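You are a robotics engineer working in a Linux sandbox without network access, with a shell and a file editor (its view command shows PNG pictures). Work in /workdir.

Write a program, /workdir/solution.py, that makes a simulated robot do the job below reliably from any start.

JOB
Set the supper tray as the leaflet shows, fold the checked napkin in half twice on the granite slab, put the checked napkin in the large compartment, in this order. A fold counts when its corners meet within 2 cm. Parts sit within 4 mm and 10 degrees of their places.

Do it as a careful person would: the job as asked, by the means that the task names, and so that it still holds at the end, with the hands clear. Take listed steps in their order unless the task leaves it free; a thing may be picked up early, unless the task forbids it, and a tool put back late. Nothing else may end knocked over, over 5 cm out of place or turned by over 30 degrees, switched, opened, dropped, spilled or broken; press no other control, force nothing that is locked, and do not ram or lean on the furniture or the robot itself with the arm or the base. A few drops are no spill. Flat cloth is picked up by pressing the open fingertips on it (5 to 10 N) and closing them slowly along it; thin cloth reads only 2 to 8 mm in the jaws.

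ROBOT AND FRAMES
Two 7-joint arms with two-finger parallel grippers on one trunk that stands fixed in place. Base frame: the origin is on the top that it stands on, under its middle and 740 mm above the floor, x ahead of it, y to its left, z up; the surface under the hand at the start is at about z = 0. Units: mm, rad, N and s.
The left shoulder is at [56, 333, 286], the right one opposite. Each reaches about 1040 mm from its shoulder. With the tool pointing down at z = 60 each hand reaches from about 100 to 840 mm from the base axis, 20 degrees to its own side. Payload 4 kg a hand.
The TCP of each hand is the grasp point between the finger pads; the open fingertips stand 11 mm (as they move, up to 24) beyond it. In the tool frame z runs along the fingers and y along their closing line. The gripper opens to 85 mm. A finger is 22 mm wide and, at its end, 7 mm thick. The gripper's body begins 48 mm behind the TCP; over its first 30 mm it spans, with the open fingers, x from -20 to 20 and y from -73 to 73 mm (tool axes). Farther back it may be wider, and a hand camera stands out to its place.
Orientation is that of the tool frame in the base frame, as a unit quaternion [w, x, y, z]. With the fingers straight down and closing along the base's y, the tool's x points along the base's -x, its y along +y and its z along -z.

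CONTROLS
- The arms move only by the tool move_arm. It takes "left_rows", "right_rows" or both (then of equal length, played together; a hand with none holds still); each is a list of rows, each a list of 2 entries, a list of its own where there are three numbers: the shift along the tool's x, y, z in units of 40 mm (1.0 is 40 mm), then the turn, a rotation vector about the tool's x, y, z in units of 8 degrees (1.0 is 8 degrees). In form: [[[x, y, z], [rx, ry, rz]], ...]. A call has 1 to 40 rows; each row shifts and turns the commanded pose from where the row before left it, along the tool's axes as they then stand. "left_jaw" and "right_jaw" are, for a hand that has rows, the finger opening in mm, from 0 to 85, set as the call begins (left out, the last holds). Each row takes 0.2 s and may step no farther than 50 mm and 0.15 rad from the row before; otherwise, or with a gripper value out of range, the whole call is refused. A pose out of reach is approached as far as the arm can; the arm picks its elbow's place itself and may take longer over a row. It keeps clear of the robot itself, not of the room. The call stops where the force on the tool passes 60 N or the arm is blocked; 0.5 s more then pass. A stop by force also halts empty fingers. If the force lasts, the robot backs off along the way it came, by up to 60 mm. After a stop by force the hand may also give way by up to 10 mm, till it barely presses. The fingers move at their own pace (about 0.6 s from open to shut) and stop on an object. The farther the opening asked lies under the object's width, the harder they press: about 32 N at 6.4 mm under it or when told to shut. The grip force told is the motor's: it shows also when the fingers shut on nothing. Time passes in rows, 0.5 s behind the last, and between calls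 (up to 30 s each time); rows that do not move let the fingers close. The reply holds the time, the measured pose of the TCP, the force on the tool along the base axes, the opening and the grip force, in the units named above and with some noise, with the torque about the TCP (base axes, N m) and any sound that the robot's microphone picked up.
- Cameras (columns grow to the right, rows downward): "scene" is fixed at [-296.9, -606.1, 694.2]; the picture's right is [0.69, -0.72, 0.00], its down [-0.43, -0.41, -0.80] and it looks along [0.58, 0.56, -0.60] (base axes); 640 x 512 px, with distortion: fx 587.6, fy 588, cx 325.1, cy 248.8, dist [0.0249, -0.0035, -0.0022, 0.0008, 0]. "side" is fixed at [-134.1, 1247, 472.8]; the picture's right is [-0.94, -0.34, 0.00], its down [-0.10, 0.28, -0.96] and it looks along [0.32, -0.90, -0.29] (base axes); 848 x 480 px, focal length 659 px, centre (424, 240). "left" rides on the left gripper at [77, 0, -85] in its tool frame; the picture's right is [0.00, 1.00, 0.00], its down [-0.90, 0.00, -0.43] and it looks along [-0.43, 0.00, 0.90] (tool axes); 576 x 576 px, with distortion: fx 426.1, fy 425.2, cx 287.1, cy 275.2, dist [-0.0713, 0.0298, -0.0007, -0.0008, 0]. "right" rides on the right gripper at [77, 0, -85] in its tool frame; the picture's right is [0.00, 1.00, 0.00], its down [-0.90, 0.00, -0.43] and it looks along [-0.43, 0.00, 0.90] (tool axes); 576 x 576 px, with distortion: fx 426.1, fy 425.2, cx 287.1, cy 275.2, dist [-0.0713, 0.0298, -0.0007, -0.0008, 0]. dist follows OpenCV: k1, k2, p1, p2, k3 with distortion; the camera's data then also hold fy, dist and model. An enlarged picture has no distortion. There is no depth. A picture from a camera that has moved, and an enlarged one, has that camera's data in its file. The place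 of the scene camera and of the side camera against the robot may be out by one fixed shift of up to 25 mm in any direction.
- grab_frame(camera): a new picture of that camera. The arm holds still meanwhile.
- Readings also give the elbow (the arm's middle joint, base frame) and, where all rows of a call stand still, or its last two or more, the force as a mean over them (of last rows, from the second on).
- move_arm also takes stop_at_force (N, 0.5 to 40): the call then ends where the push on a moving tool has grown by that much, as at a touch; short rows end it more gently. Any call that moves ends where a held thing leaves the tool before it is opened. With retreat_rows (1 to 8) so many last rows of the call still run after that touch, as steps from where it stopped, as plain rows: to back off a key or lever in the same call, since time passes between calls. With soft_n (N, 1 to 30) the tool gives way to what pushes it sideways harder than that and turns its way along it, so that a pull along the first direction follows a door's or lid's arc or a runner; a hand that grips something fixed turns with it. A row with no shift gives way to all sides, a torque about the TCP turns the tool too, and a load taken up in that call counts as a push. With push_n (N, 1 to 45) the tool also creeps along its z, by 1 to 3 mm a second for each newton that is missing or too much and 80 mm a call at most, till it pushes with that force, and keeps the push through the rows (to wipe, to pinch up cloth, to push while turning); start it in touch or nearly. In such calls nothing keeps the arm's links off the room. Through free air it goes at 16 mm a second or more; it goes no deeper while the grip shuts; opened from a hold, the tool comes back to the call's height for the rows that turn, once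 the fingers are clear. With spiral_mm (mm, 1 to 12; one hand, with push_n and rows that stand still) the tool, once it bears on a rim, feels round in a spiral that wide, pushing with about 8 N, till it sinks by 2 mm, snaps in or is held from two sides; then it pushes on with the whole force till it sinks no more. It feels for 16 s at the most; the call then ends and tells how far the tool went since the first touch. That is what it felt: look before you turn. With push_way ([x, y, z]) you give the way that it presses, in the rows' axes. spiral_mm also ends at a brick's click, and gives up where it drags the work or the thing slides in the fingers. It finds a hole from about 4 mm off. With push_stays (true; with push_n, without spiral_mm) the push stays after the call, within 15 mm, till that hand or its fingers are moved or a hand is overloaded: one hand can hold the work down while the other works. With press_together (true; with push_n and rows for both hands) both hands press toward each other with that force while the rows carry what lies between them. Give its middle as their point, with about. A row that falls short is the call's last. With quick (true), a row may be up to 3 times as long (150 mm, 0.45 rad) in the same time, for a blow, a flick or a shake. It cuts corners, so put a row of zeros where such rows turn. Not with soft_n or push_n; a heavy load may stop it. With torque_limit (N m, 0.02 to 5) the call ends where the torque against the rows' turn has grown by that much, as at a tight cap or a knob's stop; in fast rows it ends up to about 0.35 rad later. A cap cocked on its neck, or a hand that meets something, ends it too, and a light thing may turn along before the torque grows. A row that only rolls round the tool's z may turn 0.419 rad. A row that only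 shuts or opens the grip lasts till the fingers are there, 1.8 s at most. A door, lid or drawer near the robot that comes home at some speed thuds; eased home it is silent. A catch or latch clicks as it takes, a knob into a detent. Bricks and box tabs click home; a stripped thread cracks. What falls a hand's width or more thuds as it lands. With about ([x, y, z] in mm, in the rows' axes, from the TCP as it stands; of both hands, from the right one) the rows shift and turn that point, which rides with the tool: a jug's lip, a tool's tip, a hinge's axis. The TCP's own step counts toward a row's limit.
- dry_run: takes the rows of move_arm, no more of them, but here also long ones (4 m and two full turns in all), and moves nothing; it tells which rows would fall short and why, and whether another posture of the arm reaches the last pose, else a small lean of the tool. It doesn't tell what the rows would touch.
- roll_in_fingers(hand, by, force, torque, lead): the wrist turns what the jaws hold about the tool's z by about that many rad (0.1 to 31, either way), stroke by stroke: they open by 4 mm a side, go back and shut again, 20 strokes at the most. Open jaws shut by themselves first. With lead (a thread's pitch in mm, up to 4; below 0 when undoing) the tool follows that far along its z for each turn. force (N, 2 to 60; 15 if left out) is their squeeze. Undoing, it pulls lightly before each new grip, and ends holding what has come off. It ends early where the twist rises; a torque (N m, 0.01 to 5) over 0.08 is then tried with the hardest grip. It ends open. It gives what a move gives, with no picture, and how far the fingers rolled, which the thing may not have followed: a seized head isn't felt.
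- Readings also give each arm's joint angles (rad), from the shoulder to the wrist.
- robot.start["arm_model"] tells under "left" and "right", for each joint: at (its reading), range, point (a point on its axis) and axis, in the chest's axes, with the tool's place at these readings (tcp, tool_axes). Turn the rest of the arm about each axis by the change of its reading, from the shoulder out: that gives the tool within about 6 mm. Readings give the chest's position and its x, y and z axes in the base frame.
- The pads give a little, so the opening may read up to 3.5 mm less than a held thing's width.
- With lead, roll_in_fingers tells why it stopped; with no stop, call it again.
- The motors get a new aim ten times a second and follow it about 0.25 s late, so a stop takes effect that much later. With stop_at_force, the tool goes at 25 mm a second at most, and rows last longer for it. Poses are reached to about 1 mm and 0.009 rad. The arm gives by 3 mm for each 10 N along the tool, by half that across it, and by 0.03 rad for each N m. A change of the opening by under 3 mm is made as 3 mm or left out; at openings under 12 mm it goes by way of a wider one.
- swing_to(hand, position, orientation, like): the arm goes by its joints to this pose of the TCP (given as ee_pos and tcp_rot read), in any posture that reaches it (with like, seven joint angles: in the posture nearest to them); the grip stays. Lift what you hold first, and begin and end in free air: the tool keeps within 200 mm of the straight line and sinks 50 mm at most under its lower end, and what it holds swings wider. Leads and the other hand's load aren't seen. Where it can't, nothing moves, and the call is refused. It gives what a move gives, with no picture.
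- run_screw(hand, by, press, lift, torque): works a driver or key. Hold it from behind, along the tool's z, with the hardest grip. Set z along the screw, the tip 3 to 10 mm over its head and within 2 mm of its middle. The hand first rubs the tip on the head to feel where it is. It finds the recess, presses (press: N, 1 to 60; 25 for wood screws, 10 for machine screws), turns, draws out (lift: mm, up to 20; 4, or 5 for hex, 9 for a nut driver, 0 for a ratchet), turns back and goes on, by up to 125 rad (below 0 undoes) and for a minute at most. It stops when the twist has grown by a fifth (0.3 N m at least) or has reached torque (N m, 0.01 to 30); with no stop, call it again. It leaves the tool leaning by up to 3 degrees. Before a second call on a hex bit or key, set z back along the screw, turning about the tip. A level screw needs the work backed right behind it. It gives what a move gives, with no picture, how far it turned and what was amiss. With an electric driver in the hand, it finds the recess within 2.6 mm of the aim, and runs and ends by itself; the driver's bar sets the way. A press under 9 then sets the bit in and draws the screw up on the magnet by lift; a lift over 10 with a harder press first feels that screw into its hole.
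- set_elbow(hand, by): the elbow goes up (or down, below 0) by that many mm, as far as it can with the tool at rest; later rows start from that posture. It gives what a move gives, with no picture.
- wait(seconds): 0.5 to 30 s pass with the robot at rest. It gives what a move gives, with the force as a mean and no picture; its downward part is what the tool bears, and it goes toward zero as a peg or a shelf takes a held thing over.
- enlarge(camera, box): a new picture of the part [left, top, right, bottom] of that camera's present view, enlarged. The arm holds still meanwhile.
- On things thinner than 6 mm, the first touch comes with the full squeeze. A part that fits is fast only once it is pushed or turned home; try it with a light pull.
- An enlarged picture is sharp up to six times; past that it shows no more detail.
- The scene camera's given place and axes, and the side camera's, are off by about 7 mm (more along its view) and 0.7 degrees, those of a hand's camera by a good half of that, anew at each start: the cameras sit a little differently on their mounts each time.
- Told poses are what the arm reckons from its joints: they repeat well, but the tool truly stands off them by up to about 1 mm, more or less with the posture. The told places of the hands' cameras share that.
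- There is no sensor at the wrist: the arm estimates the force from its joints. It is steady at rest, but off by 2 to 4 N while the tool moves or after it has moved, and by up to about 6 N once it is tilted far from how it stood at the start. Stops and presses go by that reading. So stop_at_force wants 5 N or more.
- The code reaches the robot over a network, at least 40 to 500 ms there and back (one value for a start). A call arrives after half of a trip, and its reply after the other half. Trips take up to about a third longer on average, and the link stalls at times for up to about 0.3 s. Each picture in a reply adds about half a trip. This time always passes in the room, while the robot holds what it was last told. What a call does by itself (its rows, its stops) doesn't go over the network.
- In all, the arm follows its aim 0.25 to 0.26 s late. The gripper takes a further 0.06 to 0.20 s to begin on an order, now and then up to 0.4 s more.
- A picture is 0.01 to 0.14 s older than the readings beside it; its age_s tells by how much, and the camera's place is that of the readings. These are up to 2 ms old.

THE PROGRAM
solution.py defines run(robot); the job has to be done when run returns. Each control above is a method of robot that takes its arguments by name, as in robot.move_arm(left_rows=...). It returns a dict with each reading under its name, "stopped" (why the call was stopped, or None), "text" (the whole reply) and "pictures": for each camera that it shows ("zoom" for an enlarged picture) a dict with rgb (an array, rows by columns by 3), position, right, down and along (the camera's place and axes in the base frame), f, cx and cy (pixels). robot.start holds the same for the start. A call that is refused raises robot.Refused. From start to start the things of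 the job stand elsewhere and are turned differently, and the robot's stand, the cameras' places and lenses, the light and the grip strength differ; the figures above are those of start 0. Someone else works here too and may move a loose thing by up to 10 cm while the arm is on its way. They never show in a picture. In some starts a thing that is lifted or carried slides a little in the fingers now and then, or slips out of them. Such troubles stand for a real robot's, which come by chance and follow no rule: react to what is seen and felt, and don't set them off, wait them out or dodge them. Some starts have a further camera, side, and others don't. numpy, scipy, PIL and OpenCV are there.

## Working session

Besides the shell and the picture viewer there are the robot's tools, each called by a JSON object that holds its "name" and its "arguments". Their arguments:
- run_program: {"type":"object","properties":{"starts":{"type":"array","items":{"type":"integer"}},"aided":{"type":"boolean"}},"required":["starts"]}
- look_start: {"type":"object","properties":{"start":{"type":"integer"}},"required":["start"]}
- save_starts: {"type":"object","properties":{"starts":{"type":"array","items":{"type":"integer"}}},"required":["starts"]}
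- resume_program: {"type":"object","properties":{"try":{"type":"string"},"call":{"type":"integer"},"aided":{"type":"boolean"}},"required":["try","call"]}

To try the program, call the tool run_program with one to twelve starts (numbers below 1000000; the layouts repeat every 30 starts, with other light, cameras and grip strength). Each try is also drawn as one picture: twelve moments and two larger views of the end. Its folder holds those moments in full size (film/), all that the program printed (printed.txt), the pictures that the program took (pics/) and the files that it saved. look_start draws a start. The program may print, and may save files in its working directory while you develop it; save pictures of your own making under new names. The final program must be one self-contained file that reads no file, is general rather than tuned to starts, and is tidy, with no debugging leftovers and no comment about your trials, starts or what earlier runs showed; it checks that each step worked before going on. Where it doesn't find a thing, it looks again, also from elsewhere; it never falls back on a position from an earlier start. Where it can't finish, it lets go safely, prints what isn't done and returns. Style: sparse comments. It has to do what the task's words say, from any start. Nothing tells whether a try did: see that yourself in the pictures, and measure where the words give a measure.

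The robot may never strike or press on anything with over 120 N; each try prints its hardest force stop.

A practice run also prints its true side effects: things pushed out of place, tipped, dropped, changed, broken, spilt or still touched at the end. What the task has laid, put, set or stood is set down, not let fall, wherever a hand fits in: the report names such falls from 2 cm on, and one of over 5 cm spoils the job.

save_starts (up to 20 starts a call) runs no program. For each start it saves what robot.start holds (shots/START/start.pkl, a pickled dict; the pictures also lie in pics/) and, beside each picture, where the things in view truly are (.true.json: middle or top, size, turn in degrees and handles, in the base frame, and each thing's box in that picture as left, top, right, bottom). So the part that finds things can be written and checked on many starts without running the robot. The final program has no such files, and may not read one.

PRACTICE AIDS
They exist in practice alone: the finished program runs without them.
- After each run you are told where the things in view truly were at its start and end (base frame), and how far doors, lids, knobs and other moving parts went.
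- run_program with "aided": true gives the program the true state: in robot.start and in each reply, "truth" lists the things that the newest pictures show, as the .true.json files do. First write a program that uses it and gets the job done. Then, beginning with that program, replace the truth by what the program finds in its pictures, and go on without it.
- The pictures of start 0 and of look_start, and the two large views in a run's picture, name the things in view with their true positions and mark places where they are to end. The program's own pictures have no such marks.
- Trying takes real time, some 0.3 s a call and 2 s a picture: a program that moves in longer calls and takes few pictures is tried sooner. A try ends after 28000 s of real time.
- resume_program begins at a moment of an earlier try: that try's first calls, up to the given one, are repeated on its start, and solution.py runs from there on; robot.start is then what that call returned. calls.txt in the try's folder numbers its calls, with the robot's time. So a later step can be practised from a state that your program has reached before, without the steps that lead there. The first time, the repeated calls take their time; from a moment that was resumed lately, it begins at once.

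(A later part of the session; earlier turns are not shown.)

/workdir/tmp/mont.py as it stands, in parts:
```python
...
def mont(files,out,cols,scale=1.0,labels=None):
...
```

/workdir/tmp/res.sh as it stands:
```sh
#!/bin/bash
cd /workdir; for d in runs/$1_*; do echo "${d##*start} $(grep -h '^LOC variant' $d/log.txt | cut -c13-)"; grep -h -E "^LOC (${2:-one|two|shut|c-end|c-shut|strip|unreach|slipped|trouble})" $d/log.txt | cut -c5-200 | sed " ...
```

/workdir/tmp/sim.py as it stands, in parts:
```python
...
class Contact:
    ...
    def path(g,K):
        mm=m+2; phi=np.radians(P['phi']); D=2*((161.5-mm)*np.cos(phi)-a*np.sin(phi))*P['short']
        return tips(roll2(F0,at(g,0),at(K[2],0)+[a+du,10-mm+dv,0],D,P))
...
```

{"name": "run_program", "arguments": {"starts": [6483,6513,6543,6573,6603,6633,6661,6691,6721,6751,6781,6811], "aided": true}}

```text
start 6483: the program ran to its end; ended at 63 s after 23 calls; force stops 0; side effects: none; picture: runs/032_start6483/film.png
truly, at the start (base frame, mm): soup cup middle [98.0, -72.0, 34.0], turned -141.0 degrees; soup cup cover middle [260.0, -11.0, 17.0], turned -125.0 degrees; salt pot middle [429.0, 120.0, 27.0], turned 133.0 degrees; pepper pot middle [475.0, 150.0, 27.0], turned -144.0 degrees; relish dish middle [401.0, -43.0, 16.0], turned -117.0 degrees; beech soup spoon middle [228.0, 78.0, 7.0], turned -80.0 degrees; checked napkin middle [371.0, -594.0, 8.0], its own corners [[209.0, -422.0, 9.0], [202.0, -746.0, 9.0], [525.0, -759.0, 9.0], [532.0, -436.0, 9.0]], 100% lying open; granite slab top [371.0, -593.0, 8.0], turned -91.0 degrees; large compartment top [301.0, -192.0, 6.0], turned -91.0 degrees; leaflet middle [646.0, -178.0, 133.0], turned -91.0 degrees; supper tray middle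 [357.0, -223.0, 9.0], turned -91.0 degrees; empanada middle [422.0, 271.0, 23.0], turned -88.0 degrees; empanada middle [340.0, 272.0, 23.0], turned -97.0 degrees; walnut board middle [340.0, 272.0, 6.0], turned -91.0 degrees
truly, at the end (base frame, mm): soup cup middle [98.0, -72.0, 34.0], turned -141.0 degrees; soup cup cover middle [260.0, -11.0, 17.0], turned -125.0 degrees; salt pot middle [429.0, 120.0, 27.0], turned 133.0 degrees; pepper pot middle [475.0, 150.0, 27.0], turned -144.0 degrees; relish dish middle [401.0, -43.0, 16.0], turned -117.0 degrees; beech soup spoon middle [228.0, 78.0, 7.0], turned -80.0 degrees; checked napkin middle [380.0, -669.0, 13.0], its own corners [[314.0, -654.0, 14.0], [212.0, -737.0, 9.0], [535.0, -744.0, 9.0], [517.0, -674.0, 11.0]], 48% lying open; granite slab top [371.0, -593.0, 8.0], turned -91.0 degrees; large compartment top [301.0, -192.0, 6.0], turned -91.0 degrees
truly, parts that move: white pizza box back wall turns from 90 (shut) to 0 (open) degrees: -0 at the start, -0 to -0 on the way, -0 at the end; white pizza box left back ear turns from 90 (shut) to 0 (open) degrees: 0 at the start, 0 to 0 on the way, 0 at the end; white pizza box lid turns from 90 (shut) to 0 (open) degrees: 0 at the start, 0 to 0 on the way, 0 at the end; white pizza box left lid wing turns from 90 (shut) to 0 (open) degrees: 0 at the start, 0 to 0 on the way, 0 at the end; white pizza box left side turns from 90 (shut) to 0 (open) degrees: 0 at the start, 0 to 0 on the way, 0 at the end; white pizza box right side turns from 90 (shut) to 0 (open) degrees: 0 at the start, 0 to 0 on the way, 0 at the end

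start 6513: the program ran to its end; ended at 61 s after 21 calls; force stops 0; side effects: none; picture: runs/032_start6513/film.png
truly, at the start (base frame, mm): soup cup middle [98.0, -72.0, 34.0], turned -141.0 degrees; soup cup cover middle [260.0, -11.0, 17.0], turned -125.0 degrees; salt pot middle [429.0, 120.0, 27.0], turned 133.0 degrees; pepper pot middle [475.0, 150.0, 27.0], turned -144.0 degrees; relish dish middle [401.0, -43.0, 16.0], turned -117.0 degrees; beech soup spoon middle [228.0, 78.0, 7.0], turned -80.0 degrees; checked napkin middle [371.0, -594.0, 8.0], its own corners [[209.0, -422.0, 9.0], [202.0, -746.0, 9.0], [525.0, -759.0, 9.0], [532.0, -436.0, 9.0]], 100% lying open; granite slab top [371.0, -593.0, 8.0], turned -91.0 degrees; large compartment top [301.0, -192.0, 6.0], turned -91.0 degrees; supper tray middle [357.0, -223.0, 9.0], turned -91.0 degrees; leaflet middle [646.0, -178.0, 133.0], turned -91.0 degrees
truly, at the end (base frame, mm): soup cup middle [98.0, -72.0, 34.0], turned -141.0 degrees; soup cup cover middle [260.0, -11.0, 17.0], turned -125.0 degrees; salt pot middle [429.0, 120.0, 27.0], turned 133.0 degrees; pepper pot middle [475.0, 150.0, 27.0], turned -144.0 degrees; relish dish middle [401.0, -43.0, 16.0], turned -117.0 degrees; beech soup spoon middle [228.0, 78.0, 7.0], turned -80.0 degrees; checked napkin middle [383.0, -669.0, 14.0], its own corners [[219.0, -685.0, 10.0], [214.0, -737.0, 9.0], [537.0, -740.0, 9.0], [531.0, -758.0, 21.0]], 48% lying open; granite slab top [371.0, -593.0, 8.0], turned -91.0 degrees; large compartment top [301.0, -192.0, 6.0], turned -91.0 degrees
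truly, parts that move: white pizza box left back ear turns from 90 (shut) to 0 (open) degrees: 0 at the start, 0 to 0 on the way, 0 at the end

start 6543: the program ran to its end; ended at 60 s after 21 calls; force stops 0; side effects: none; picture: runs/032_start6543/film.png
truly, at the start (base frame, mm): soup cup middle [98.0, -72.0, 34.0], turned -141.0 degrees; soup cup cover middle [260.0, -11.0, 17.0], turned -125.0 degrees; salt pot middle [429.0, 120.0, 27.0], turned 133.0 degrees; pepper pot middle [475.0, 150.0, 27.0], turned -144.0 degrees; relish dish middle [401.0, -43.0, 16.0], turned -117.0 degrees; beech soup spoon middle [228.0, 78.0, 7.0], turned -80.0 degrees; checked napkin middle [371.0, -594.0, 8.0], its own corners [[209.0, -422.0, 9.0], [202.0, -746.0, 9.0], [525.0, -759.0, 9.0], [532.0, -436.0, 9.0]], 100% lying open; granite slab top [371.0, -593.0, 8.0], turned -91.0 degrees; large compartment top [301.0, -192.0, 6.0], turned -91.0 degrees; leaflet middle [646.0, -178.0, 133.0], turned -91.0 degrees; supper tray middle [357.0, -223.0, 9.0], turned -91.0 degrees; empanada middle [422.0, 271.0, 23.0], turned -88.0 degrees; empanada middle [340.0, 272.0, 23.0], turned -97.0 degrees; walnut board middle [340.0, 272.0, 6.0], turned -91.0 degrees
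truly, at the end (base frame, mm): soup cup middle [98.0, -72.0, 34.0], turned -141.0 degrees; soup cup cover middle [260.0, -11.0, 17.0], turned -125.0 degrees; salt pot middle [429.0, 120.0, 27.0], turned 133.0 degrees; pepper pot middle [475.0, 150.0, 27.0], turned -144.0 degrees; relish dish middle [401.0, -43.0, 16.0], turned -117.0 degrees; beech soup spoon middle [228.0, 78.0, 7.0], turned -80.0 degrees; checked napkin middle [377.0, -670.0, 11.0], its own corners [[219.0, -765.0, 9.0], [212.0, -737.0, 9.0], [535.0, -740.0, 9.0], [510.0, -680.0, 33.0]], 53% lying open; granite slab top [371.0, -593.0, 8.0], turned -91.0 degrees; large compartment top [301.0, -192.0, 6.0], turned -91.0 degrees; white pizza box left back ear middle [241.0, 707.0, 2.0], turned to 0.0 degrees (shut 90.0, open 0.0)
truly, parts that move: white pizza box left back ear turns from 90 (shut) to 0 (open) degrees: 0 at the start, 0 to 0 on the way, 0 at the end; white pizza box left lid wing turns from 90 (shut) to 0 (open) degrees: 0 at the start, 0 to 0 on the way, 0 at the end; white pizza box lid turns from 90 (shut) to 0 (open) degrees: 0 at the start, 0 to 0 on the way, 0 at the end; white pizza box left side turns from 90 (shut) to 0 (open) degrees: 0 at the start, 0 to 0 on the way, 0 at the end

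start 6573: the program ran to its end; ended at 53 s after 19 calls; force stops 0; side effects: none; picture: runs/032_start6573/film.png
truly, at the start (base frame, mm): soup cup middle [98.0, -72.0, 34.0], turned -141.0 degrees; soup cup cover middle [260.0, -11.0, 17.0], turned -125.0 degrees; salt pot middle [429.0, 120.0, 27.0], turned 133.0 degrees; pepper pot middle [475.0, 150.0, 27.0], turned -144.0 degrees; relish dish middle [401.0, -43.0, 16.0], turned -117.0 degrees; beech soup spoon middle [228.0, 78.0, 7.0], turned -80.0 degrees; checked napkin middle [371.0, -594.0, 8.0], its own corners [[209.0, -422.0, 9.0], [202.0, -746.0, 9.0], [525.0, -759.0, 9.0], [532.0, -436.0, 9.0]], 100% lying open; granite slab top [371.0, -593.0, 8.0], turned -91.0 degrees; large compartment top [301.0, -192.0, 6.0], turned -91.0 degrees; leaflet middle [646.0, -178.0, 133.0], turned -91.0 degrees; supper tray middle [357.0, -223.0, 9.0], turned -91.0 degrees
truly, at the end (base frame, mm): soup cup middle [98.0, -72.0, 34.0], turned -141.0 degrees; soup cup cover middle [260.0, -11.0, 17.0], turned -125.0 degrees; salt pot middle [429.0, 120.0, 27.0], turned 133.0 degrees; pepper pot middle [475.0, 150.0, 27.0], turned -144.0 degrees; relish dish middle [401.0, -43.0, 16.0], turned -117.0 degrees; beech soup spoon middle [228.0, 78.0, 7.0], turned -80.0 degrees; checked napkin middle [376.0, -666.0, 13.0], its own corners [[290.0, -649.0, 37.0], [212.0, -734.0, 9.0], [534.0, -743.0, 9.0], [433.0, -662.0, 11.0]], 48% lying open; granite slab top [371.0, -593.0, 8.0], turned -91.0 degrees; large compartment top [301.0, -192.0, 6.0], turned -91.0 degrees
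truly, parts that move: white pizza box left back ear turns from 90 (shut) to 0 (open) degrees: 0 at the start, 0 to 0 on the way, 0 at the end; white pizza box left lid wing turns from 90 (shut) to 0 (open) degrees: 0 at the start, 0 to 0 on the way, 0 at the end; white pizza box back wall turns from 90 (shut) to 0 (open) degrees: -0 at the start, -0 to -0 on the way, -0 at the end; white pizza box lid turns from 90 (shut) to 0 (open) degrees: 0 at the start, 0 to 0 on the way, 0 at the end; white pizza box left side turns from 90 (shut) to 0 (open) degrees: 0 at the start, 0 to 0 on the way, 0 at the end; white pizza box lid flap turns from 90 (shut) to 0 (open) degrees: 0 at the start, 0 to 0 on the way, 0 at the end

start 6603: the program ran to its end; ended at 80 s after 25 calls; force stops 0; side effects: none; picture: runs/032_start6603/film.png
truly, at the start (base frame, mm): soup cup middle [98.0, -72.0, 34.0], turned -141.0 degrees; soup cup cover middle [260.0, -11.0, 17.0], turned -125.0 degrees; salt pot middle [429.0, 120.0, 27.0], turned 133.0 degrees; pepper pot middle [475.0, 150.0, 27.0], turned -144.0 degrees; relish dish middle [401.0, -43.0, 16.0], turned -117.0 degrees; beech soup spoon middle [228.0, 78.0, 7.0], turned -80.0 degrees; checked napkin middle [371.0, -594.0, 8.0], its own corners [[209.0, -422.0, 9.0], [202.0, -746.0, 9.0], [525.0, -759.0, 9.0], [532.0, -436.0, 9.0]], 100% lying open; granite slab top [371.0, -593.0, 8.0], turned -91.0 degrees; large compartment top [301.0, -192.0, 6.0], turned -91.0 degrees; leaflet middle [646.0, -178.0, 133.0], turned -91.0 degrees; supper tray middle [357.0, -223.0, 9.0], turned -91.0 degrees
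truly, at the end (base frame, mm): soup cup middle [98.0, -72.0, 34.0], turned -141.0 degrees; soup cup cover middle [260.0, -11.0, 17.0], turned -125.0 degrees; salt pot middle [429.0, 120.0, 27.0], turned 133.0 degrees; pepper pot middle [475.0, 150.0, 27.0], turned -144.0 degrees; relish dish middle [401.0, -43.0, 16.0], turned -117.0 degrees; beech soup spoon middle [228.0, 78.0, 7.0], turned -80.0 degrees; checked napkin middle [381.0, -670.0, 13.0], its own corners [[215.0, -703.0, 10.0], [214.0, -739.0, 9.0], [537.0, -740.0, 9.0], [528.0, -760.0, 18.0]], 49% lying open; granite slab top [371.0, -593.0, 8.0], turned -91.0 degrees; large compartment top [301.0, -192.0, 6.0], turned -91.0 degrees
truly, parts that move: white pizza box back wall turns from 90 (shut) to 0 (open) degrees: -0 at the start, -0 to -0 on the way, -0 at the end; white pizza box right back ear turns from 90 (shut) to 0 (open) degrees: 0 at the start, 0 to 0 on the way, 0 at the end; white pizza box right lid wing turns from 90 (shut) to 0 (open) degrees: 0 at the start, 0 to 0 on the way, 0 at the end; white pizza box right side turns from 90 (shut) to 0 (open) degrees: 0 at the start, 0 to 0 on the way, 0 at the end; white pizza box front wall turns from 90 (shut) to 0 (open) degrees: -0 at the start, -0 to -0 on the way, -0 at the end

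start 6633: the program ran to its end; ended at 123 s after 46 calls; force stops 0; side effects: none; picture: runs/032_start6633/film.png
truly, at the start (base frame, mm): soup cup middle [98.0, -72.0, 34.0], turned -141.0 degrees; soup cup cover middle [260.0, -11.0, 17.0], turned -125.0 degrees; salt pot middle [429.0, 120.0, 27.0], turned 133.0 degrees; pepper pot middle [475.0, 150.0, 27.0], turned -144.0 degrees; relish dish middle [401.0, -43.0, 16.0], turned -117.0 degrees; beech soup spoon middle [228.0, 78.0, 7.0], turned -80.0 degrees; checked napkin middle [371.0, -594.0, 8.0], its own corners [[209.0, -422.0, 9.0], [202.0, -746.0, 9.0], [525.0, -759.0, 9.0], [532.0, -436.0, 9.0]], 100% lying open; granite slab top [371.0, -593.0, 8.0], turned -91.0 degrees; large compartment top [301.0, -192.0, 6.0], turned -91.0 degrees; leaflet middle [646.0, -178.0, 133.0], turned -91.0 degrees; supper tray middle [357.0, -223.0, 9.0], turned -91.0 degrees; empanada middle [422.0, 271.0, 23.0], turned -88.0 degrees
truly, at the end (base frame, mm): soup cup middle [98.0, -72.0, 34.0], turned -141.0 degrees; soup cup cover middle [260.0, -11.0, 17.0], turned -125.0 degrees; salt pot middle [429.0, 120.0, 27.0], turned 133.0 degrees; pepper pot middle [475.0, 150.0, 27.0], turned -144.0 degrees; relish dish middle [401.0, -43.0, 16.0], turned -117.0 degrees; beech soup spoon middle [228.0, 78.0, 7.0], turned -80.0 degrees; checked napkin middle [307.0, -226.0, 12.0], its own corners [[212.0, -267.0, 7.0], [322.0, -356.0, 16.0], [335.0, -355.0, 8.0], [227.0, -265.0, 23.0]], 32% lying open; granite slab top [371.0, -593.0, 8.0], turned -91.0 degrees; large compartment top [301.0, -192.0, 6.0], turned -91.0 degrees; supper tray middle [357.0, -223.0, 9.0], turned -91.0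 degrees; leaflet middle [646.0, -178.0, 133.0], turned -91.0 degrees
truly, parts that move: white pizza box left back ear turns from 90 (shut) to 0 (open) degrees: 0 at the start, 0 to 0 on the way, 0 at the end; white pizza box left lid wing turns from 90 (shut) to 0 (open) degrees: 0 at the start, 0 to 0 on the way, 0 at the end; white pizza box back wall turns from 90 (shut) to 0 (open) degrees: -0 at the start, -0 to -0 on the way, -0 at the end; white pizza box lid turns from 90 (shut) to 0 (open) degrees: 0 at the start, 0 to 0 on the way, 0 at the end; white pizza box left side turns from 90 (shut) to 0 (open) degrees: 0 at the start, 0 to 0 on the way, 0 at the end; white pizza box lid flap turns from 90 (shut) to 0 (open) degrees: 0 at the start, 0 to 0 on the way, 0 at the end

start 6661: the program ran to its end; ended at 55 s after 19 calls; force stops 0; side effects: none; picture: runs/032_start6661/film.png
truly, at the start (base frame, mm): soup cup middle [119.0, -215.0, 34.0], turned -61.0 degrees; soup cup cover middle [304.0, -238.0, 17.0], turned -103.0 degrees; salt pot middle [503.0, -54.0, 27.0], turned 155.0 degrees; pepper pot middle [505.0, -152.0, 27.0], turned -71.0 degrees; relish dish middle [434.0, -202.0, 16.0], turned -82.0 degrees; beech soup spoon middle [233.0, -122.0, 7.0], turned -121.0 degrees; checked napkin middle [371.0, -806.0, 8.0], its own corners [[209.0, -634.0, 9.0], [202.0, -958.0, 9.0], [525.0, -972.0, 9.0], [532.0, -648.0, 9.0]], 100% lying open; granite slab top [371.0, -806.0, 8.0], turned -91.0 degrees; large compartment top [301.0, -404.0, 6.0], turned -91.0 degrees; supper tray middle [357.0, -435.0, 9.0], turned -91.0 degrees; empanada middle [422.0, 59.0, 23.0], turned -88.0 degrees; leaflet middle [646.0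, -390.0, 133.0], turned -91.0 degrees; empanada middle [340.0, 60.0, 23.0], turned -97.0 degrees; walnut board middle [340.0, 60.0, 6.0], turned -91.0 degrees; empanada middle [258.0, 61.0, 23.0], turned -86.0 degrees; white pizza box inner wall middle [352.0, 198.0, 2.0], turned to 0.0 degrees (shut 90.0, open 0.0)
truly, at the end (base frame, mm): soup cup middle [119.0, -215.0, 34.0], turned -61.0 degrees; soup cup cover middle [304.0, -238.0, 17.0], turned -103.0 degrees; salt pot middle [503.0, -54.0, 27.0], turned 155.0 degrees; pepper pot middle [505.0, -152.0, 27.0], turned -71.0 degrees; relish dish middle [434.0, -202.0, 16.0], turned -82.0 degrees; beech soup spoon middle [233.0, -122.0, 7.0], turned -121.0 degrees; checked napkin middle [363.0, -735.0, 12.0], its own corners [[196.0, -658.0, 9.0], [219.0, -739.0, 11.0], [446.0, -726.0, 21.0], [518.0, -658.0, 9.0]], 49% lying open; granite slab top [371.0, -806.0, 8.0], turned -91.0 degrees; large compartment top [301.0, -404.0, 6.0], turned -91.0 degrees
truly, parts that move: white pizza box inner wall turns from 90 (shut) to 0 (open) degrees: 0 at the start, 0 to 0 on the way, 0 at the end

start 6691: the program ran to its end; ended at 55 s after 23 calls; force stops 0; side effects: none; picture: runs/032_start6691/film.png
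truly, at the start (base frame, mm): soup cup middle [119.0, -215.0, 34.0], turned -61.0 degrees; soup cup cover middle [304.0, -238.0, 17.0], turned -103.0 degrees; salt pot middle [503.0, -54.0, 27.0], turned 155.0 degrees; pepper pot middle [505.0, -152.0, 27.0], turned -71.0 degrees; relish dish middle [434.0, -202.0, 16.0], turned -82.0 degrees; beech soup spoon middle [233.0, -122.0, 7.0], turned -121.0 degrees; checked napkin middle [371.0, -806.0, 8.0], its own corners [[209.0, -634.0, 9.0], [202.0, -958.0, 9.0], [525.0, -972.0, 9.0], [532.0, -648.0, 9.0]], 100% lying open; granite slab top [371.0, -806.0, 8.0], turned -91.0 degrees; large compartment top [301.0, -404.0, 6.0], turned -91.0 degrees; supper tray middle [357.0, -435.0, 9.0], turned -91.0 degrees; empanada middle [340.0, 60.0, 23.0], turned -97.0 degrees; empanada middle [422.0, 59.0, 23.0], turned -88.0 degrees; walnut board middle [340.0, 60.0, 6.0], turned -91.0 degrees; empanada middle [258.0, 61.0, 23.0], turned -86.0 degrees; white pizza box inner wall middle [352.0, 198.0, 2.0], turned to 0.0 degrees (shut 90.0, open 0.0); leaflet middle [646.0, -390.0, 133.0], turned -91.0 degrees
truly, at the end (base frame, mm): soup cup middle [119.0, -215.0, 34.0], turned -61.0 degrees; soup cup cover middle [304.0, -238.0, 17.0], turned -103.0 degrees; salt pot middle [503.0, -54.0, 27.0], turned 155.0 degrees; pepper pot middle [505.0, -152.0, 27.0], turned -71.0 degrees; relish dish middle [434.0, -202.0, 16.0], turned -82.0 degrees; beech soup spoon middle [233.0, -122.0, 7.0], turned -121.0 degrees; checked napkin middle [361.0, -735.0, 12.0], its own corners [[195.0, -657.0, 9.0], [208.0, -649.0, 26.0], [491.0, -774.0, 9.0], [518.0, -657.0, 9.0]], 49% lying open; granite slab top [371.0, -806.0,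 8.0], turned -91.0 degrees; large compartment top [301.0, -404.0, 6.0], turned -91.0 degrees
truly, parts that move: white pizza box inner wall turns from 90 (shut) to 0 (open) degrees: 0 at the start, 0 to 0 on the way, 0 at the end

start 6721: the program ran to its end; ended at 43 s after 19 calls; force stops 0; side effects: none; picture: runs/032_start6721/film.png
truly, at the start (base frame, mm): soup cup middle [119.0, -215.0, 34.0], turned -61.0 degrees; soup cup cover middle [304.0, -238.0, 17.0], turned -103.0 degrees; salt pot middle [503.0, -54.0, 27.0], turned 155.0 degrees; pepper pot middle [505.0, -152.0, 27.0], turned -71.0 degrees; relish dish middle [434.0, -202.0, 16.0], turned -82.0 degrees; beech soup spoon middle [233.0, -122.0, 7.0], turned -121.0 degrees; checked napkin middle [371.0, -806.0, 8.0], its own corners [[209.0, -634.0, 9.0], [202.0, -958.0, 9.0], [525.0, -972.0, 9.0], [532.0, -648.0, 9.0]], 100% lying open; granite slab top [371.0, -806.0, 8.0], turned -91.0 degrees; large compartment top [301.0, -404.0, 6.0], turned -91.0 degrees; supper tray middle [357.0, -435.0, 9.0], turned -91.0 degrees; leaflet middle [646.0, -390.0, 133.0], turned -91.0 degrees; empanada middle [422.0, 59.0, 23.0], turned -88.0 degrees; empanada middle [340.0, 60.0, 23.0], turned -97.0 degrees; walnut board middle [340.0, 60.0, 6.0], turned -91.0 degrees; empanada middle [258.0, 61.0, 23.0], turned -86.0 degrees; white pizza box inner wall middle [352.0, 198.0, 2.0], turned to 0.0 degrees (shut 90.0, open 0.0)
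truly, at the end (base frame, mm): soup cup middle [119.0, -215.0, 34.0], turned -61.0 degrees; soup cup cover middle [304.0, -238.0, 17.0], turned -103.0 degrees; salt pot middle [503.0, -54.0, 27.0], turned 155.0 degrees; pepper pot middle [505.0, -152.0, 27.0], turned -71.0 degrees; relish dish middle [434.0, -202.0, 16.0], turned -82.0 degrees; beech soup spoon middle [233.0, -122.0, 7.0], turned -121.0 degrees; checked napkin middle [363.0, -733.0, 12.0], its own corners [[196.0, -658.0, 9.0], [209.0, -648.0, 22.0], [504.0, -736.0, 9.0], [518.0, -658.0, 9.0]], 50% lying open; granite slab top [371.0, -806.0, 8.0], turned -91.0 degrees; large compartment top [301.0, -404.0, 6.0], turned -91.0 degrees
truly, parts that move: white pizza box inner wall turns from 90 (shut) to 0 (open) degrees: 0 at the start, 0 to 0 on the way, 0 at the end

start 6751: the program ran to its end; ended at 47 s after 19 calls; force stops 0; side effects: none; picture: runs/032_start6751/film.png
truly, at the start (base frame, mm): soup cup middle [119.0, -215.0, 34.0], turned -61.0 degrees; soup cup cover middle [304.0, -238.0, 17.0], turned -103.0 degrees; salt pot middle [503.0, -54.0, 27.0], turned 155.0 degrees; pepper pot middle [505.0, -152.0, 27.0], turned -71.0 degrees; relish dish middle [434.0, -202.0, 16.0], turned -82.0 degrees; beech soup spoon middle [233.0, -122.0, 7.0], turned -121.0 degrees; checked napkin middle [371.0, -806.0, 8.0], its own corners [[209.0, -634.0, 9.0], [202.0, -958.0, 9.0], [525.0, -972.0, 9.0], [532.0, -648.0, 9.0]], 100% lying open; granite slab top [371.0, -806.0, 8.0], turned -91.0 degrees; large compartment top [301.0, -404.0, 6.0], turned -91.0 degrees; empanada middle [422.0, 59.0, 23.0], turned -88.0 degrees; empanada middle [340.0, 60.0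, 23.0], turned -97.0 degrees; walnut board middle [340.0, 60.0, 6.0], turned -91.0 degrees; empanada middle [258.0, 61.0, 23.0], turned -86.0 degrees; white pizza box inner wall middle [352.0, 198.0, 2.0], turned to 0.0 degrees (shut 90.0, open 0.0); supper tray middle [357.0, -435.0, 9.0], turned -91.0 degrees; leaflet middle [646.0, -390.0, 133.0], turned -91.0 degrees
truly, at the end (base frame, mm): soup cup middle [119.0, -215.0, 34.0], turned -61.0 degrees; soup cup cover middle [304.0, -238.0, 17.0], turned -103.0 degrees; salt pot middle [503.0, -54.0, 27.0], turned 155.0 degrees; pepper pot middle [505.0, -152.0, 27.0], turned -71.0 degrees; relish dish middle [434.0, -202.0, 16.0], turned -82.0 degrees; beech soup spoon middle [233.0, -122.0, 7.0], turned -121.0 degrees; checked napkin middle [362.0, -733.0, 11.0], its own corners [[194.0, -656.0, 9.0], [248.0, -733.0, 34.0], [509.0, -650.0, 9.0], [517.0, -659.0, 9.0]], 53% lying open; granite slab top [371.0, -806.0, 8.0], turned -91.0 degrees; large compartment top [301.0, -404.0, 6.0], turned -91.0 degrees
truly, parts that move: white pizza box inner wall turns from 90 (shut) to 0 (open) degrees: 0 at the start, 0 to 0 on the way, 0 at the end

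start 6781: the program ran to its end; ended at 50 s after 21 calls; force stops 0; side effects: none; picture: runs/032_start6781/film.png
truly, at the start (base frame, mm): soup cup middle [119.0, -215.0, 34.0], turned -61.0 degrees; soup cup cover middle [304.0, -238.0, 17.0], turned -103.0 degrees; salt pot middle [503.0, -54.0, 27.0], turned 155.0 degrees; pepper pot middle [505.0, -152.0, 27.0], turned -71.0 degrees; relish dish middle [434.0, -202.0, 16.0], turned -82.0 degrees; beech soup spoon middle [233.0, -122.0, 7.0], turned -121.0 degrees; checked napkin middle [371.0, -806.0, 8.0], its own corners [[209.0, -634.0, 9.0], [202.0, -958.0, 9.0], [525.0, -972.0, 9.0], [532.0, -648.0, 9.0]], 100% lying open; granite slab top [371.0, -806.0, 8.0], turned -91.0 degrees; large compartment top [301.0, -404.0, 6.0], turned -91.0 degrees; empanada middle [422.0, 59.0, 23.0], turned -88.0 degrees; empanada middle [340.0, 60.0, 23.0], turned -97.0 degrees; walnut board middle [340.0, 60.0, 6.0], turned -91.0 degrees; empanada middle [258.0, 61.0, 23.0], turned -86.0 degrees; leaflet middle [646.0, -390.0, 133.0], turned -91.0 degrees; supper tray middle [357.0, -435.0, 9.0], turned -91.0 degrees; white pizza box inner wall middle [352.0, 198.0, 2.0], turned to 0.0 degrees (shut 90.0, open 0.0)
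truly, at the end (base frame, mm): soup cup middle [119.0, -215.0, 34.0], turned -61.0 degrees; soup cup cover middle [304.0, -238.0, 17.0], turned -103.0 degrees; salt pot middle [503.0, -54.0, 27.0], turned 155.0 degrees; pepper pot middle [505.0, -152.0, 27.0], turned -71.0 degrees; relish dish middle [434.0, -202.0, 16.0], turned -82.0 degrees; beech soup spoon middle [233.0, -122.0, 7.0], turned -121.0 degrees; checked napkin middle [360.0, -731.0, 13.0], its own corners [[194.0, -658.0, 9.0], [203.0, -643.0, 16.0], [514.0, -712.0, 10.0], [517.0, -657.0, 9.0]], 49% lying open; granite slab top [371.0, -806.0, 8.0], turned -91.0 degrees; large compartment top [301.0, -404.0, 6.0], turned -91.0 degrees
truly, parts that move: white pizza box inner wall turns from 90 (shut) to 0 (open) degrees: 0 at the start, 0 to 0 on the way, 0 at the end

start 6811: the program ran to its end; ended at 49 s after 19 calls; force stops 0; side effects: none; picture: runs/032_start6811/film.png
truly, at the start (base frame, mm): soup cup middle [119.0, -215.0, 34.0], turned -61.0 degrees; soup cup cover middle [304.0, -238.0, 17.0], turned -103.0 degrees; salt pot middle [503.0, -54.0, 27.0], turned 155.0 degrees; pepper pot middle [505.0, -152.0, 27.0], turned -71.0 degrees; relish dish middle [434.0, -202.0, 16.0], turned -82.0 degrees; beech soup spoon middle [233.0, -122.0, 7.0], turned -121.0 degrees; checked napkin middle [371.0, -806.0, 8.0], its own corners [[209.0, -634.0, 9.0], [202.0, -958.0, 9.0], [525.0, -972.0, 9.0], [532.0, -648.0, 9.0]], 100% lying open; granite slab top [371.0, -806.0, 8.0], turned -91.0 degrees; large compartment top [301.0, -404.0, 6.0], turned -91.0 degrees; leaflet middle [646.0, -390.0, 133.0], turned -91.0 degrees; empanada middle [422.0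, 59.0, 23.0], turned -88.0 degrees; supper tray middle [357.0, -435.0, 9.0], turned -91.0 degrees; empanada middle [340.0, 60.0, 23.0], turned -97.0 degrees; walnut board middle [340.0, 60.0, 6.0], turned -91.0 degrees; white pizza box right front ear middle [468.0, 249.0, 2.0], turned to -0.0 degrees (shut 90.0, open 0.0); empanada middle [258.0, 61.0, 23.0], turned -86.0 degrees
truly, at the end (base frame, mm): soup cup middle [119.0, -215.0, 34.0], turned -61.0 degrees; soup cup cover middle [304.0, -238.0, 17.0], turned -103.0 degrees; salt pot middle [503.0, -54.0, 27.0], turned 155.0 degrees; pepper pot middle [505.0, -152.0, 27.0], turned -71.0 degrees; relish dish middle [434.0, -202.0, 16.0], turned -82.0 degrees; beech soup spoon middle [233.0, -122.0, 7.0], turned -121.0 degrees; checked napkin middle [363.0, -732.0, 13.0], its own corners [[197.0, -655.0, 9.0], [231.0, -721.0, 22.0], [517.0, -690.0, 10.0], [520.0, -657.0, 9.0]], 49% lying open; granite slab top [371.0, -806.0, 8.0], turned -91.0 degrees; large compartment top [301.0, -404.0, 6.0], turned -91.0 degrees
truly, parts that move: white pizza box right front ear turns from 90 (shut) to 0 (open) degrees: -0 at the start, -0 to -0 on the way, -0 at the end; white pizza box lid flap turns from 90 (shut) to 0 (open) degrees: 0 at the start, 0 to 0 on the way, 0 at the end; white pizza box left lid wing turns from 90 (shut) to 0 (open) degrees: 0 at the start, 0 to 0 on the way, 0 at the end; white pizza box lid turns from 90 (shut) to 0 (open) degrees: 0 at the start, 0 to 0 on the way, 0 at the end; white pizza box left back ear turns from 90 (shut) to 0 (open) degrees: 0 at the start, 0 to 0 on the way, 0 at the end; white pizza box back wall turns from 90 (shut) to 0 (open) degrees: -0 at the start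, -0 to -0 on the way, -0 at the end
```

```bash
cd /workdir; bash tmp/res.sh 032 'one|two|shut|c-end|c-shut|strip|unreach|slipped|held|hang|laid'; cat tmp/mont.py | head -20; ls runs/032_start6483/pics runs/032_start6633/pics
```

```text
6483 A (44, 73) [3, 0, 2, 1]
   shut [[23,-9],[319,-12],[-9,307],[313,312]] top 23 [32,-316] [7,-324] sp 457 {gap: 2.0}
   held [[5,244],[213,225],[-8,307],[312,313]] top 37 [13,-63] [-99,-88] sp 320 
   one [[9,239],[213,226],[-11,309],[312,313]] top 41 [20,-69] [-99,-87] sp 323 
6513 B (60, 73) [3, 0, 2, 1]
   shut [[20,-5],[320,-10],[-14,304],[309,314]] top 25 [34,-309] [11,-324] sp 458 {gap: 2.0}
   held [[2,245],[305,263],[-15,305],[309,314]] top 47 [16,-60] [-4,-51] sp 324 
   one [[-8,323],[306,262],[-14,305],[309,314]] top 46 [5,18] [-3,-52] sp 323 
6543 C (76, 73) [3, 0, 2, 1]
   shut [[20,-10],[320,-9],[-12,308],[311,315]] top 23 [32,-318] [9,-324] sp 459 {gap: 2.1}
   held [[9,240],[302,343],[-10,307],[311,316]] top 30 [20,-67] [-9,28] sp 321 
   one [[15,247],[303,343],[-12,306],[311,316]] top 36 [27,-59] [-8,28] sp 323 
6573 A (60, 84) [3, 0, 2, 1]
   shut [[14,29],[317,-13],[-13,304],[311,311]] top 37 [27,-275] [6,-324] sp 457 {gap: 1.9}
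   held [[95,233],[236,224],[-6,307],[310,311]] top 41 [100,-74] [-74,-87] sp 316 
   one [[93,230],[236,223],[-12,306],[310,311]] top 40 [104,-77] [-74,-88] sp 322 
6603 B (44, 73) [3, 0, 2, 1]
   shut [[23,-3],[323,-9],[-14,301],[309,315]] top 23 [37,-305] [13,-324] sp 457 {gap: 2.1}
   held [[6,247],[309,280],[-14,302],[309,316]] top 48 [19,-55] [0,-36] sp 323 
   one [[-5,323],[310,280],[-14,302],[309,316]] top 47 [8,20] [1,-36] sp 324 
6633 C (60, 73) [3, 0, 2, 1]
   shut [[21,-11],[319,-10],[-13,303],[308,314]] top 23 [34,-314] [11,-324] sp 456 {gap: 2.1}
   held [[7,239],[308,300],[-14,304],[308,314]] top 43 [22,-65] [0,-14] sp 323 
   one [[-2,325],[309,299],[-14,304],[308,314]] top 40 [12,20] [1,-15] sp 323 
   strip [[-145,90],[164,47],[-159,71],[164,62]] top 40 [13,20] [0,-15] sp 323 {s: 1,t: 35,w: 152}
   shut [[-120,93],[140,54],[-135,74],[139,68]] top 45 [14,19] [1,-14] sp 275 {gap: 2.3}
   hang [[-146,58],[-89,47],[-118,46],[-111,66]] top 175 [-28,13] [22,-18] sp 57 {z: [19.0,18.0,9.0,14.0],gap: 2.3}
   laid [[-1,71],[7,76],[-12,57],[-6,72]] top 77 [11,14] [13,4] sp 26 
   two [[-1,70],[7,76],[-12,57],[-6,72]] top 61 [11,13] [13,4] sp 26 
   c-shut [[65,-6],[72,-4],[50,13],[66,8]] top 42 [15,-19] [6,-12] sp 27 {gap: 1.7,t: 30}
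   c-end [[-410,-142],[-408,-157],[-318,-35],[-317,-48]] top 40 [-92,-106] [-91,-108] sp 151 {off: [7.0,-35.0]}
6661 A (76, 73) [1, 2, 0, 3]
   shut [[19,-19],[321,-13],[-15,300],[309,311]] top 23 [33,-319] [11,-324] sp 458 {gap: 2.1}
   held [[14,227],[237,243],[-12,301],[307,312]] top 32 [26,-74] [-71,-70] sp 319 
   one [[11,221],[238,242],[-15,301],[307,312]] top 30 [26,-80] [-70,-70] sp 322 
6691 B (60, 84) [1, 2, 0, 3]
   shut [[19,-9],[321,-5],[-20,301],[304,318]] top 24 [39,-310] [17,-323] sp 457 {gap: 2.0}
   held [[1,242],[282,200],[-19,303],[304,318]] top 37 [20,-60] [-21,-118] sp 323 
   one [[-6,311],[282,200],[-19,303],[304,318]] top 33 [13,9] [-21,-118] sp 323 
6721 C (44, 73) [1, 2, 0, 3]
   shut [[17,-15],[317,-11],[-16,302],[308,311]] top 22 [33,-317] [10,-323] sp 457 {gap: 2.0}
   held [[12,229],[294,233],[-13,302],[306,312]] top 35 [25,-73] [-11,-79] sp 319 
   one [[-3,312],[294,234],[-16,302],[306,312]] top 30 [13,10] [-11,-78] sp 322 
6751 A (60, 73) [1, 2, 0, 3]
   shut [[17,-21],[318,-11],[-19,297],[303,312]] top 23 [36,-318] [14,-323] sp 456 {gap: 1.9}
   held [[32,212],[293,321],[-19,296],[302,313]] top 34 [51,-84] [-9,8] sp 322 
   one [[36,227],[293,322],[-22,302],[301,313]] top 34 [57,-75] [-8,9] sp 323 
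6781 B (76, 73) [1, 2, 0, 3]
   shut [[17,-11],[319,-7],[-19,300],[304,315]] top 23 [36,-311] [16,-323] sp 456 {gap: 2.1}
   held [[-2,246],[302,261],[-19,302],[304,315]] top 44 [17,-55] [-2,-54] sp 323 
   one [[-11,317],[303,260],[-19,302],[304,315]] top 44 [8,15] [-1,-55] sp 324 
6811 C (60, 84) [1, 2, 0, 3]
   shut [[17,-14],[319,-11],[-13,304],[310,313]] top 23 [30,-318] [10,-324] sp 458 {gap: 2.0}
   held [[2,240],[306,280],[-14,305],[309,313]] top 44 [16,-65] [-3,-33] sp 323 
   one [[22,240],[307,280],[-14,305],[309,313]] top 43 [36,-65] [-2,-33] sp 323 
import sys,cv2,numpy as np
def mont(files,out,cols,scale=1.0,labels=None):
    ims=[cv2.imread(f) if isinstance(f,str) else f for f in files]
    ims=[cv2.resize(i,None,fx=scale,fy=scale,interpolation=cv2.INTER_AREA if scale<1 else cv2.INTER_CUBIC) for i in ims]
    h=max(i.shape[0] for i in ims);w=max(i.shape[1] for i in ims)
    rows=(len(ims)+cols-1)//cols
    M=np.zeros((rows*h,cols*w,3),np.uint8)
    for k,i in enumerate(ims):
        i=i.copy()
        if labels: cv2.putText(i,str(labels[k]),(4,18),0,0.6,(0,255,0),2)
        M[k//cols*h:k//cols*h+i.shape[0],k%cols*w:k%cols*w+i.shape[1]]=i
    cv2.imwrite(out,M)
if __name__=='__main__':
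    out,cols,scale=sys.argv[1],int(sys.argv[2]),float(sys.argv[3])
    fs=sys.argv[4:]
    mont(fs,out,cols,scale,[f.split('/')[-1][:-4] for f in fs])
runs/032_start6483/pics:
000_left.json
000_left.png
000_right.json
000_right.png
000_scene.json
000_scene.png
000_side.json
000_side.png
009_right.json
009_right.png
012_right.json
012_right.png
014_right.json
014_right.png
020_right.json
020_right.png
032_right.json
032_right.png

runs/032_start6633/pics:
000_left.json
000_left.png
000_right.json
000_right.png
000_scene.json
000_scene.png
000_side.json
000_side.png
006_right.json
006_right.png
008_right.json
008_right.png
011_right.json
011_right.png
013_right.json
013_right.png
029_right.json
029_right.png
040_zoom.json
040_zoom.png
046_right.json
046_right.png
053_right.json
053_right.png
062_right.json
062_right.png
```

```bash
cd /workdir; python - <<'EOF'
import sys,glob; sys.path.insert(0,'tmp'); from mont import mont
fs=[];lb=[]
for d in sorted(glob.glob('runs/032_*')):
    p=sorted(glob.glob(d+'/pics/*_right.png')); 
    fs.append(p[5] if '6633' in d else p[-1]); lb.append(d[-4:])
fs+=['runs/032_start6633/pics/%s.png'%x for x in('040_zoom','046_right','053_right','062_right')]; lb+=['hang','two','cshut','end']
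import cv2
mont([cv2.resize(cv2.imread(f),(460,460)) for f in fs],'tmp/m1.png',4,1,lb)
EOF
```

```text
(no output)
```

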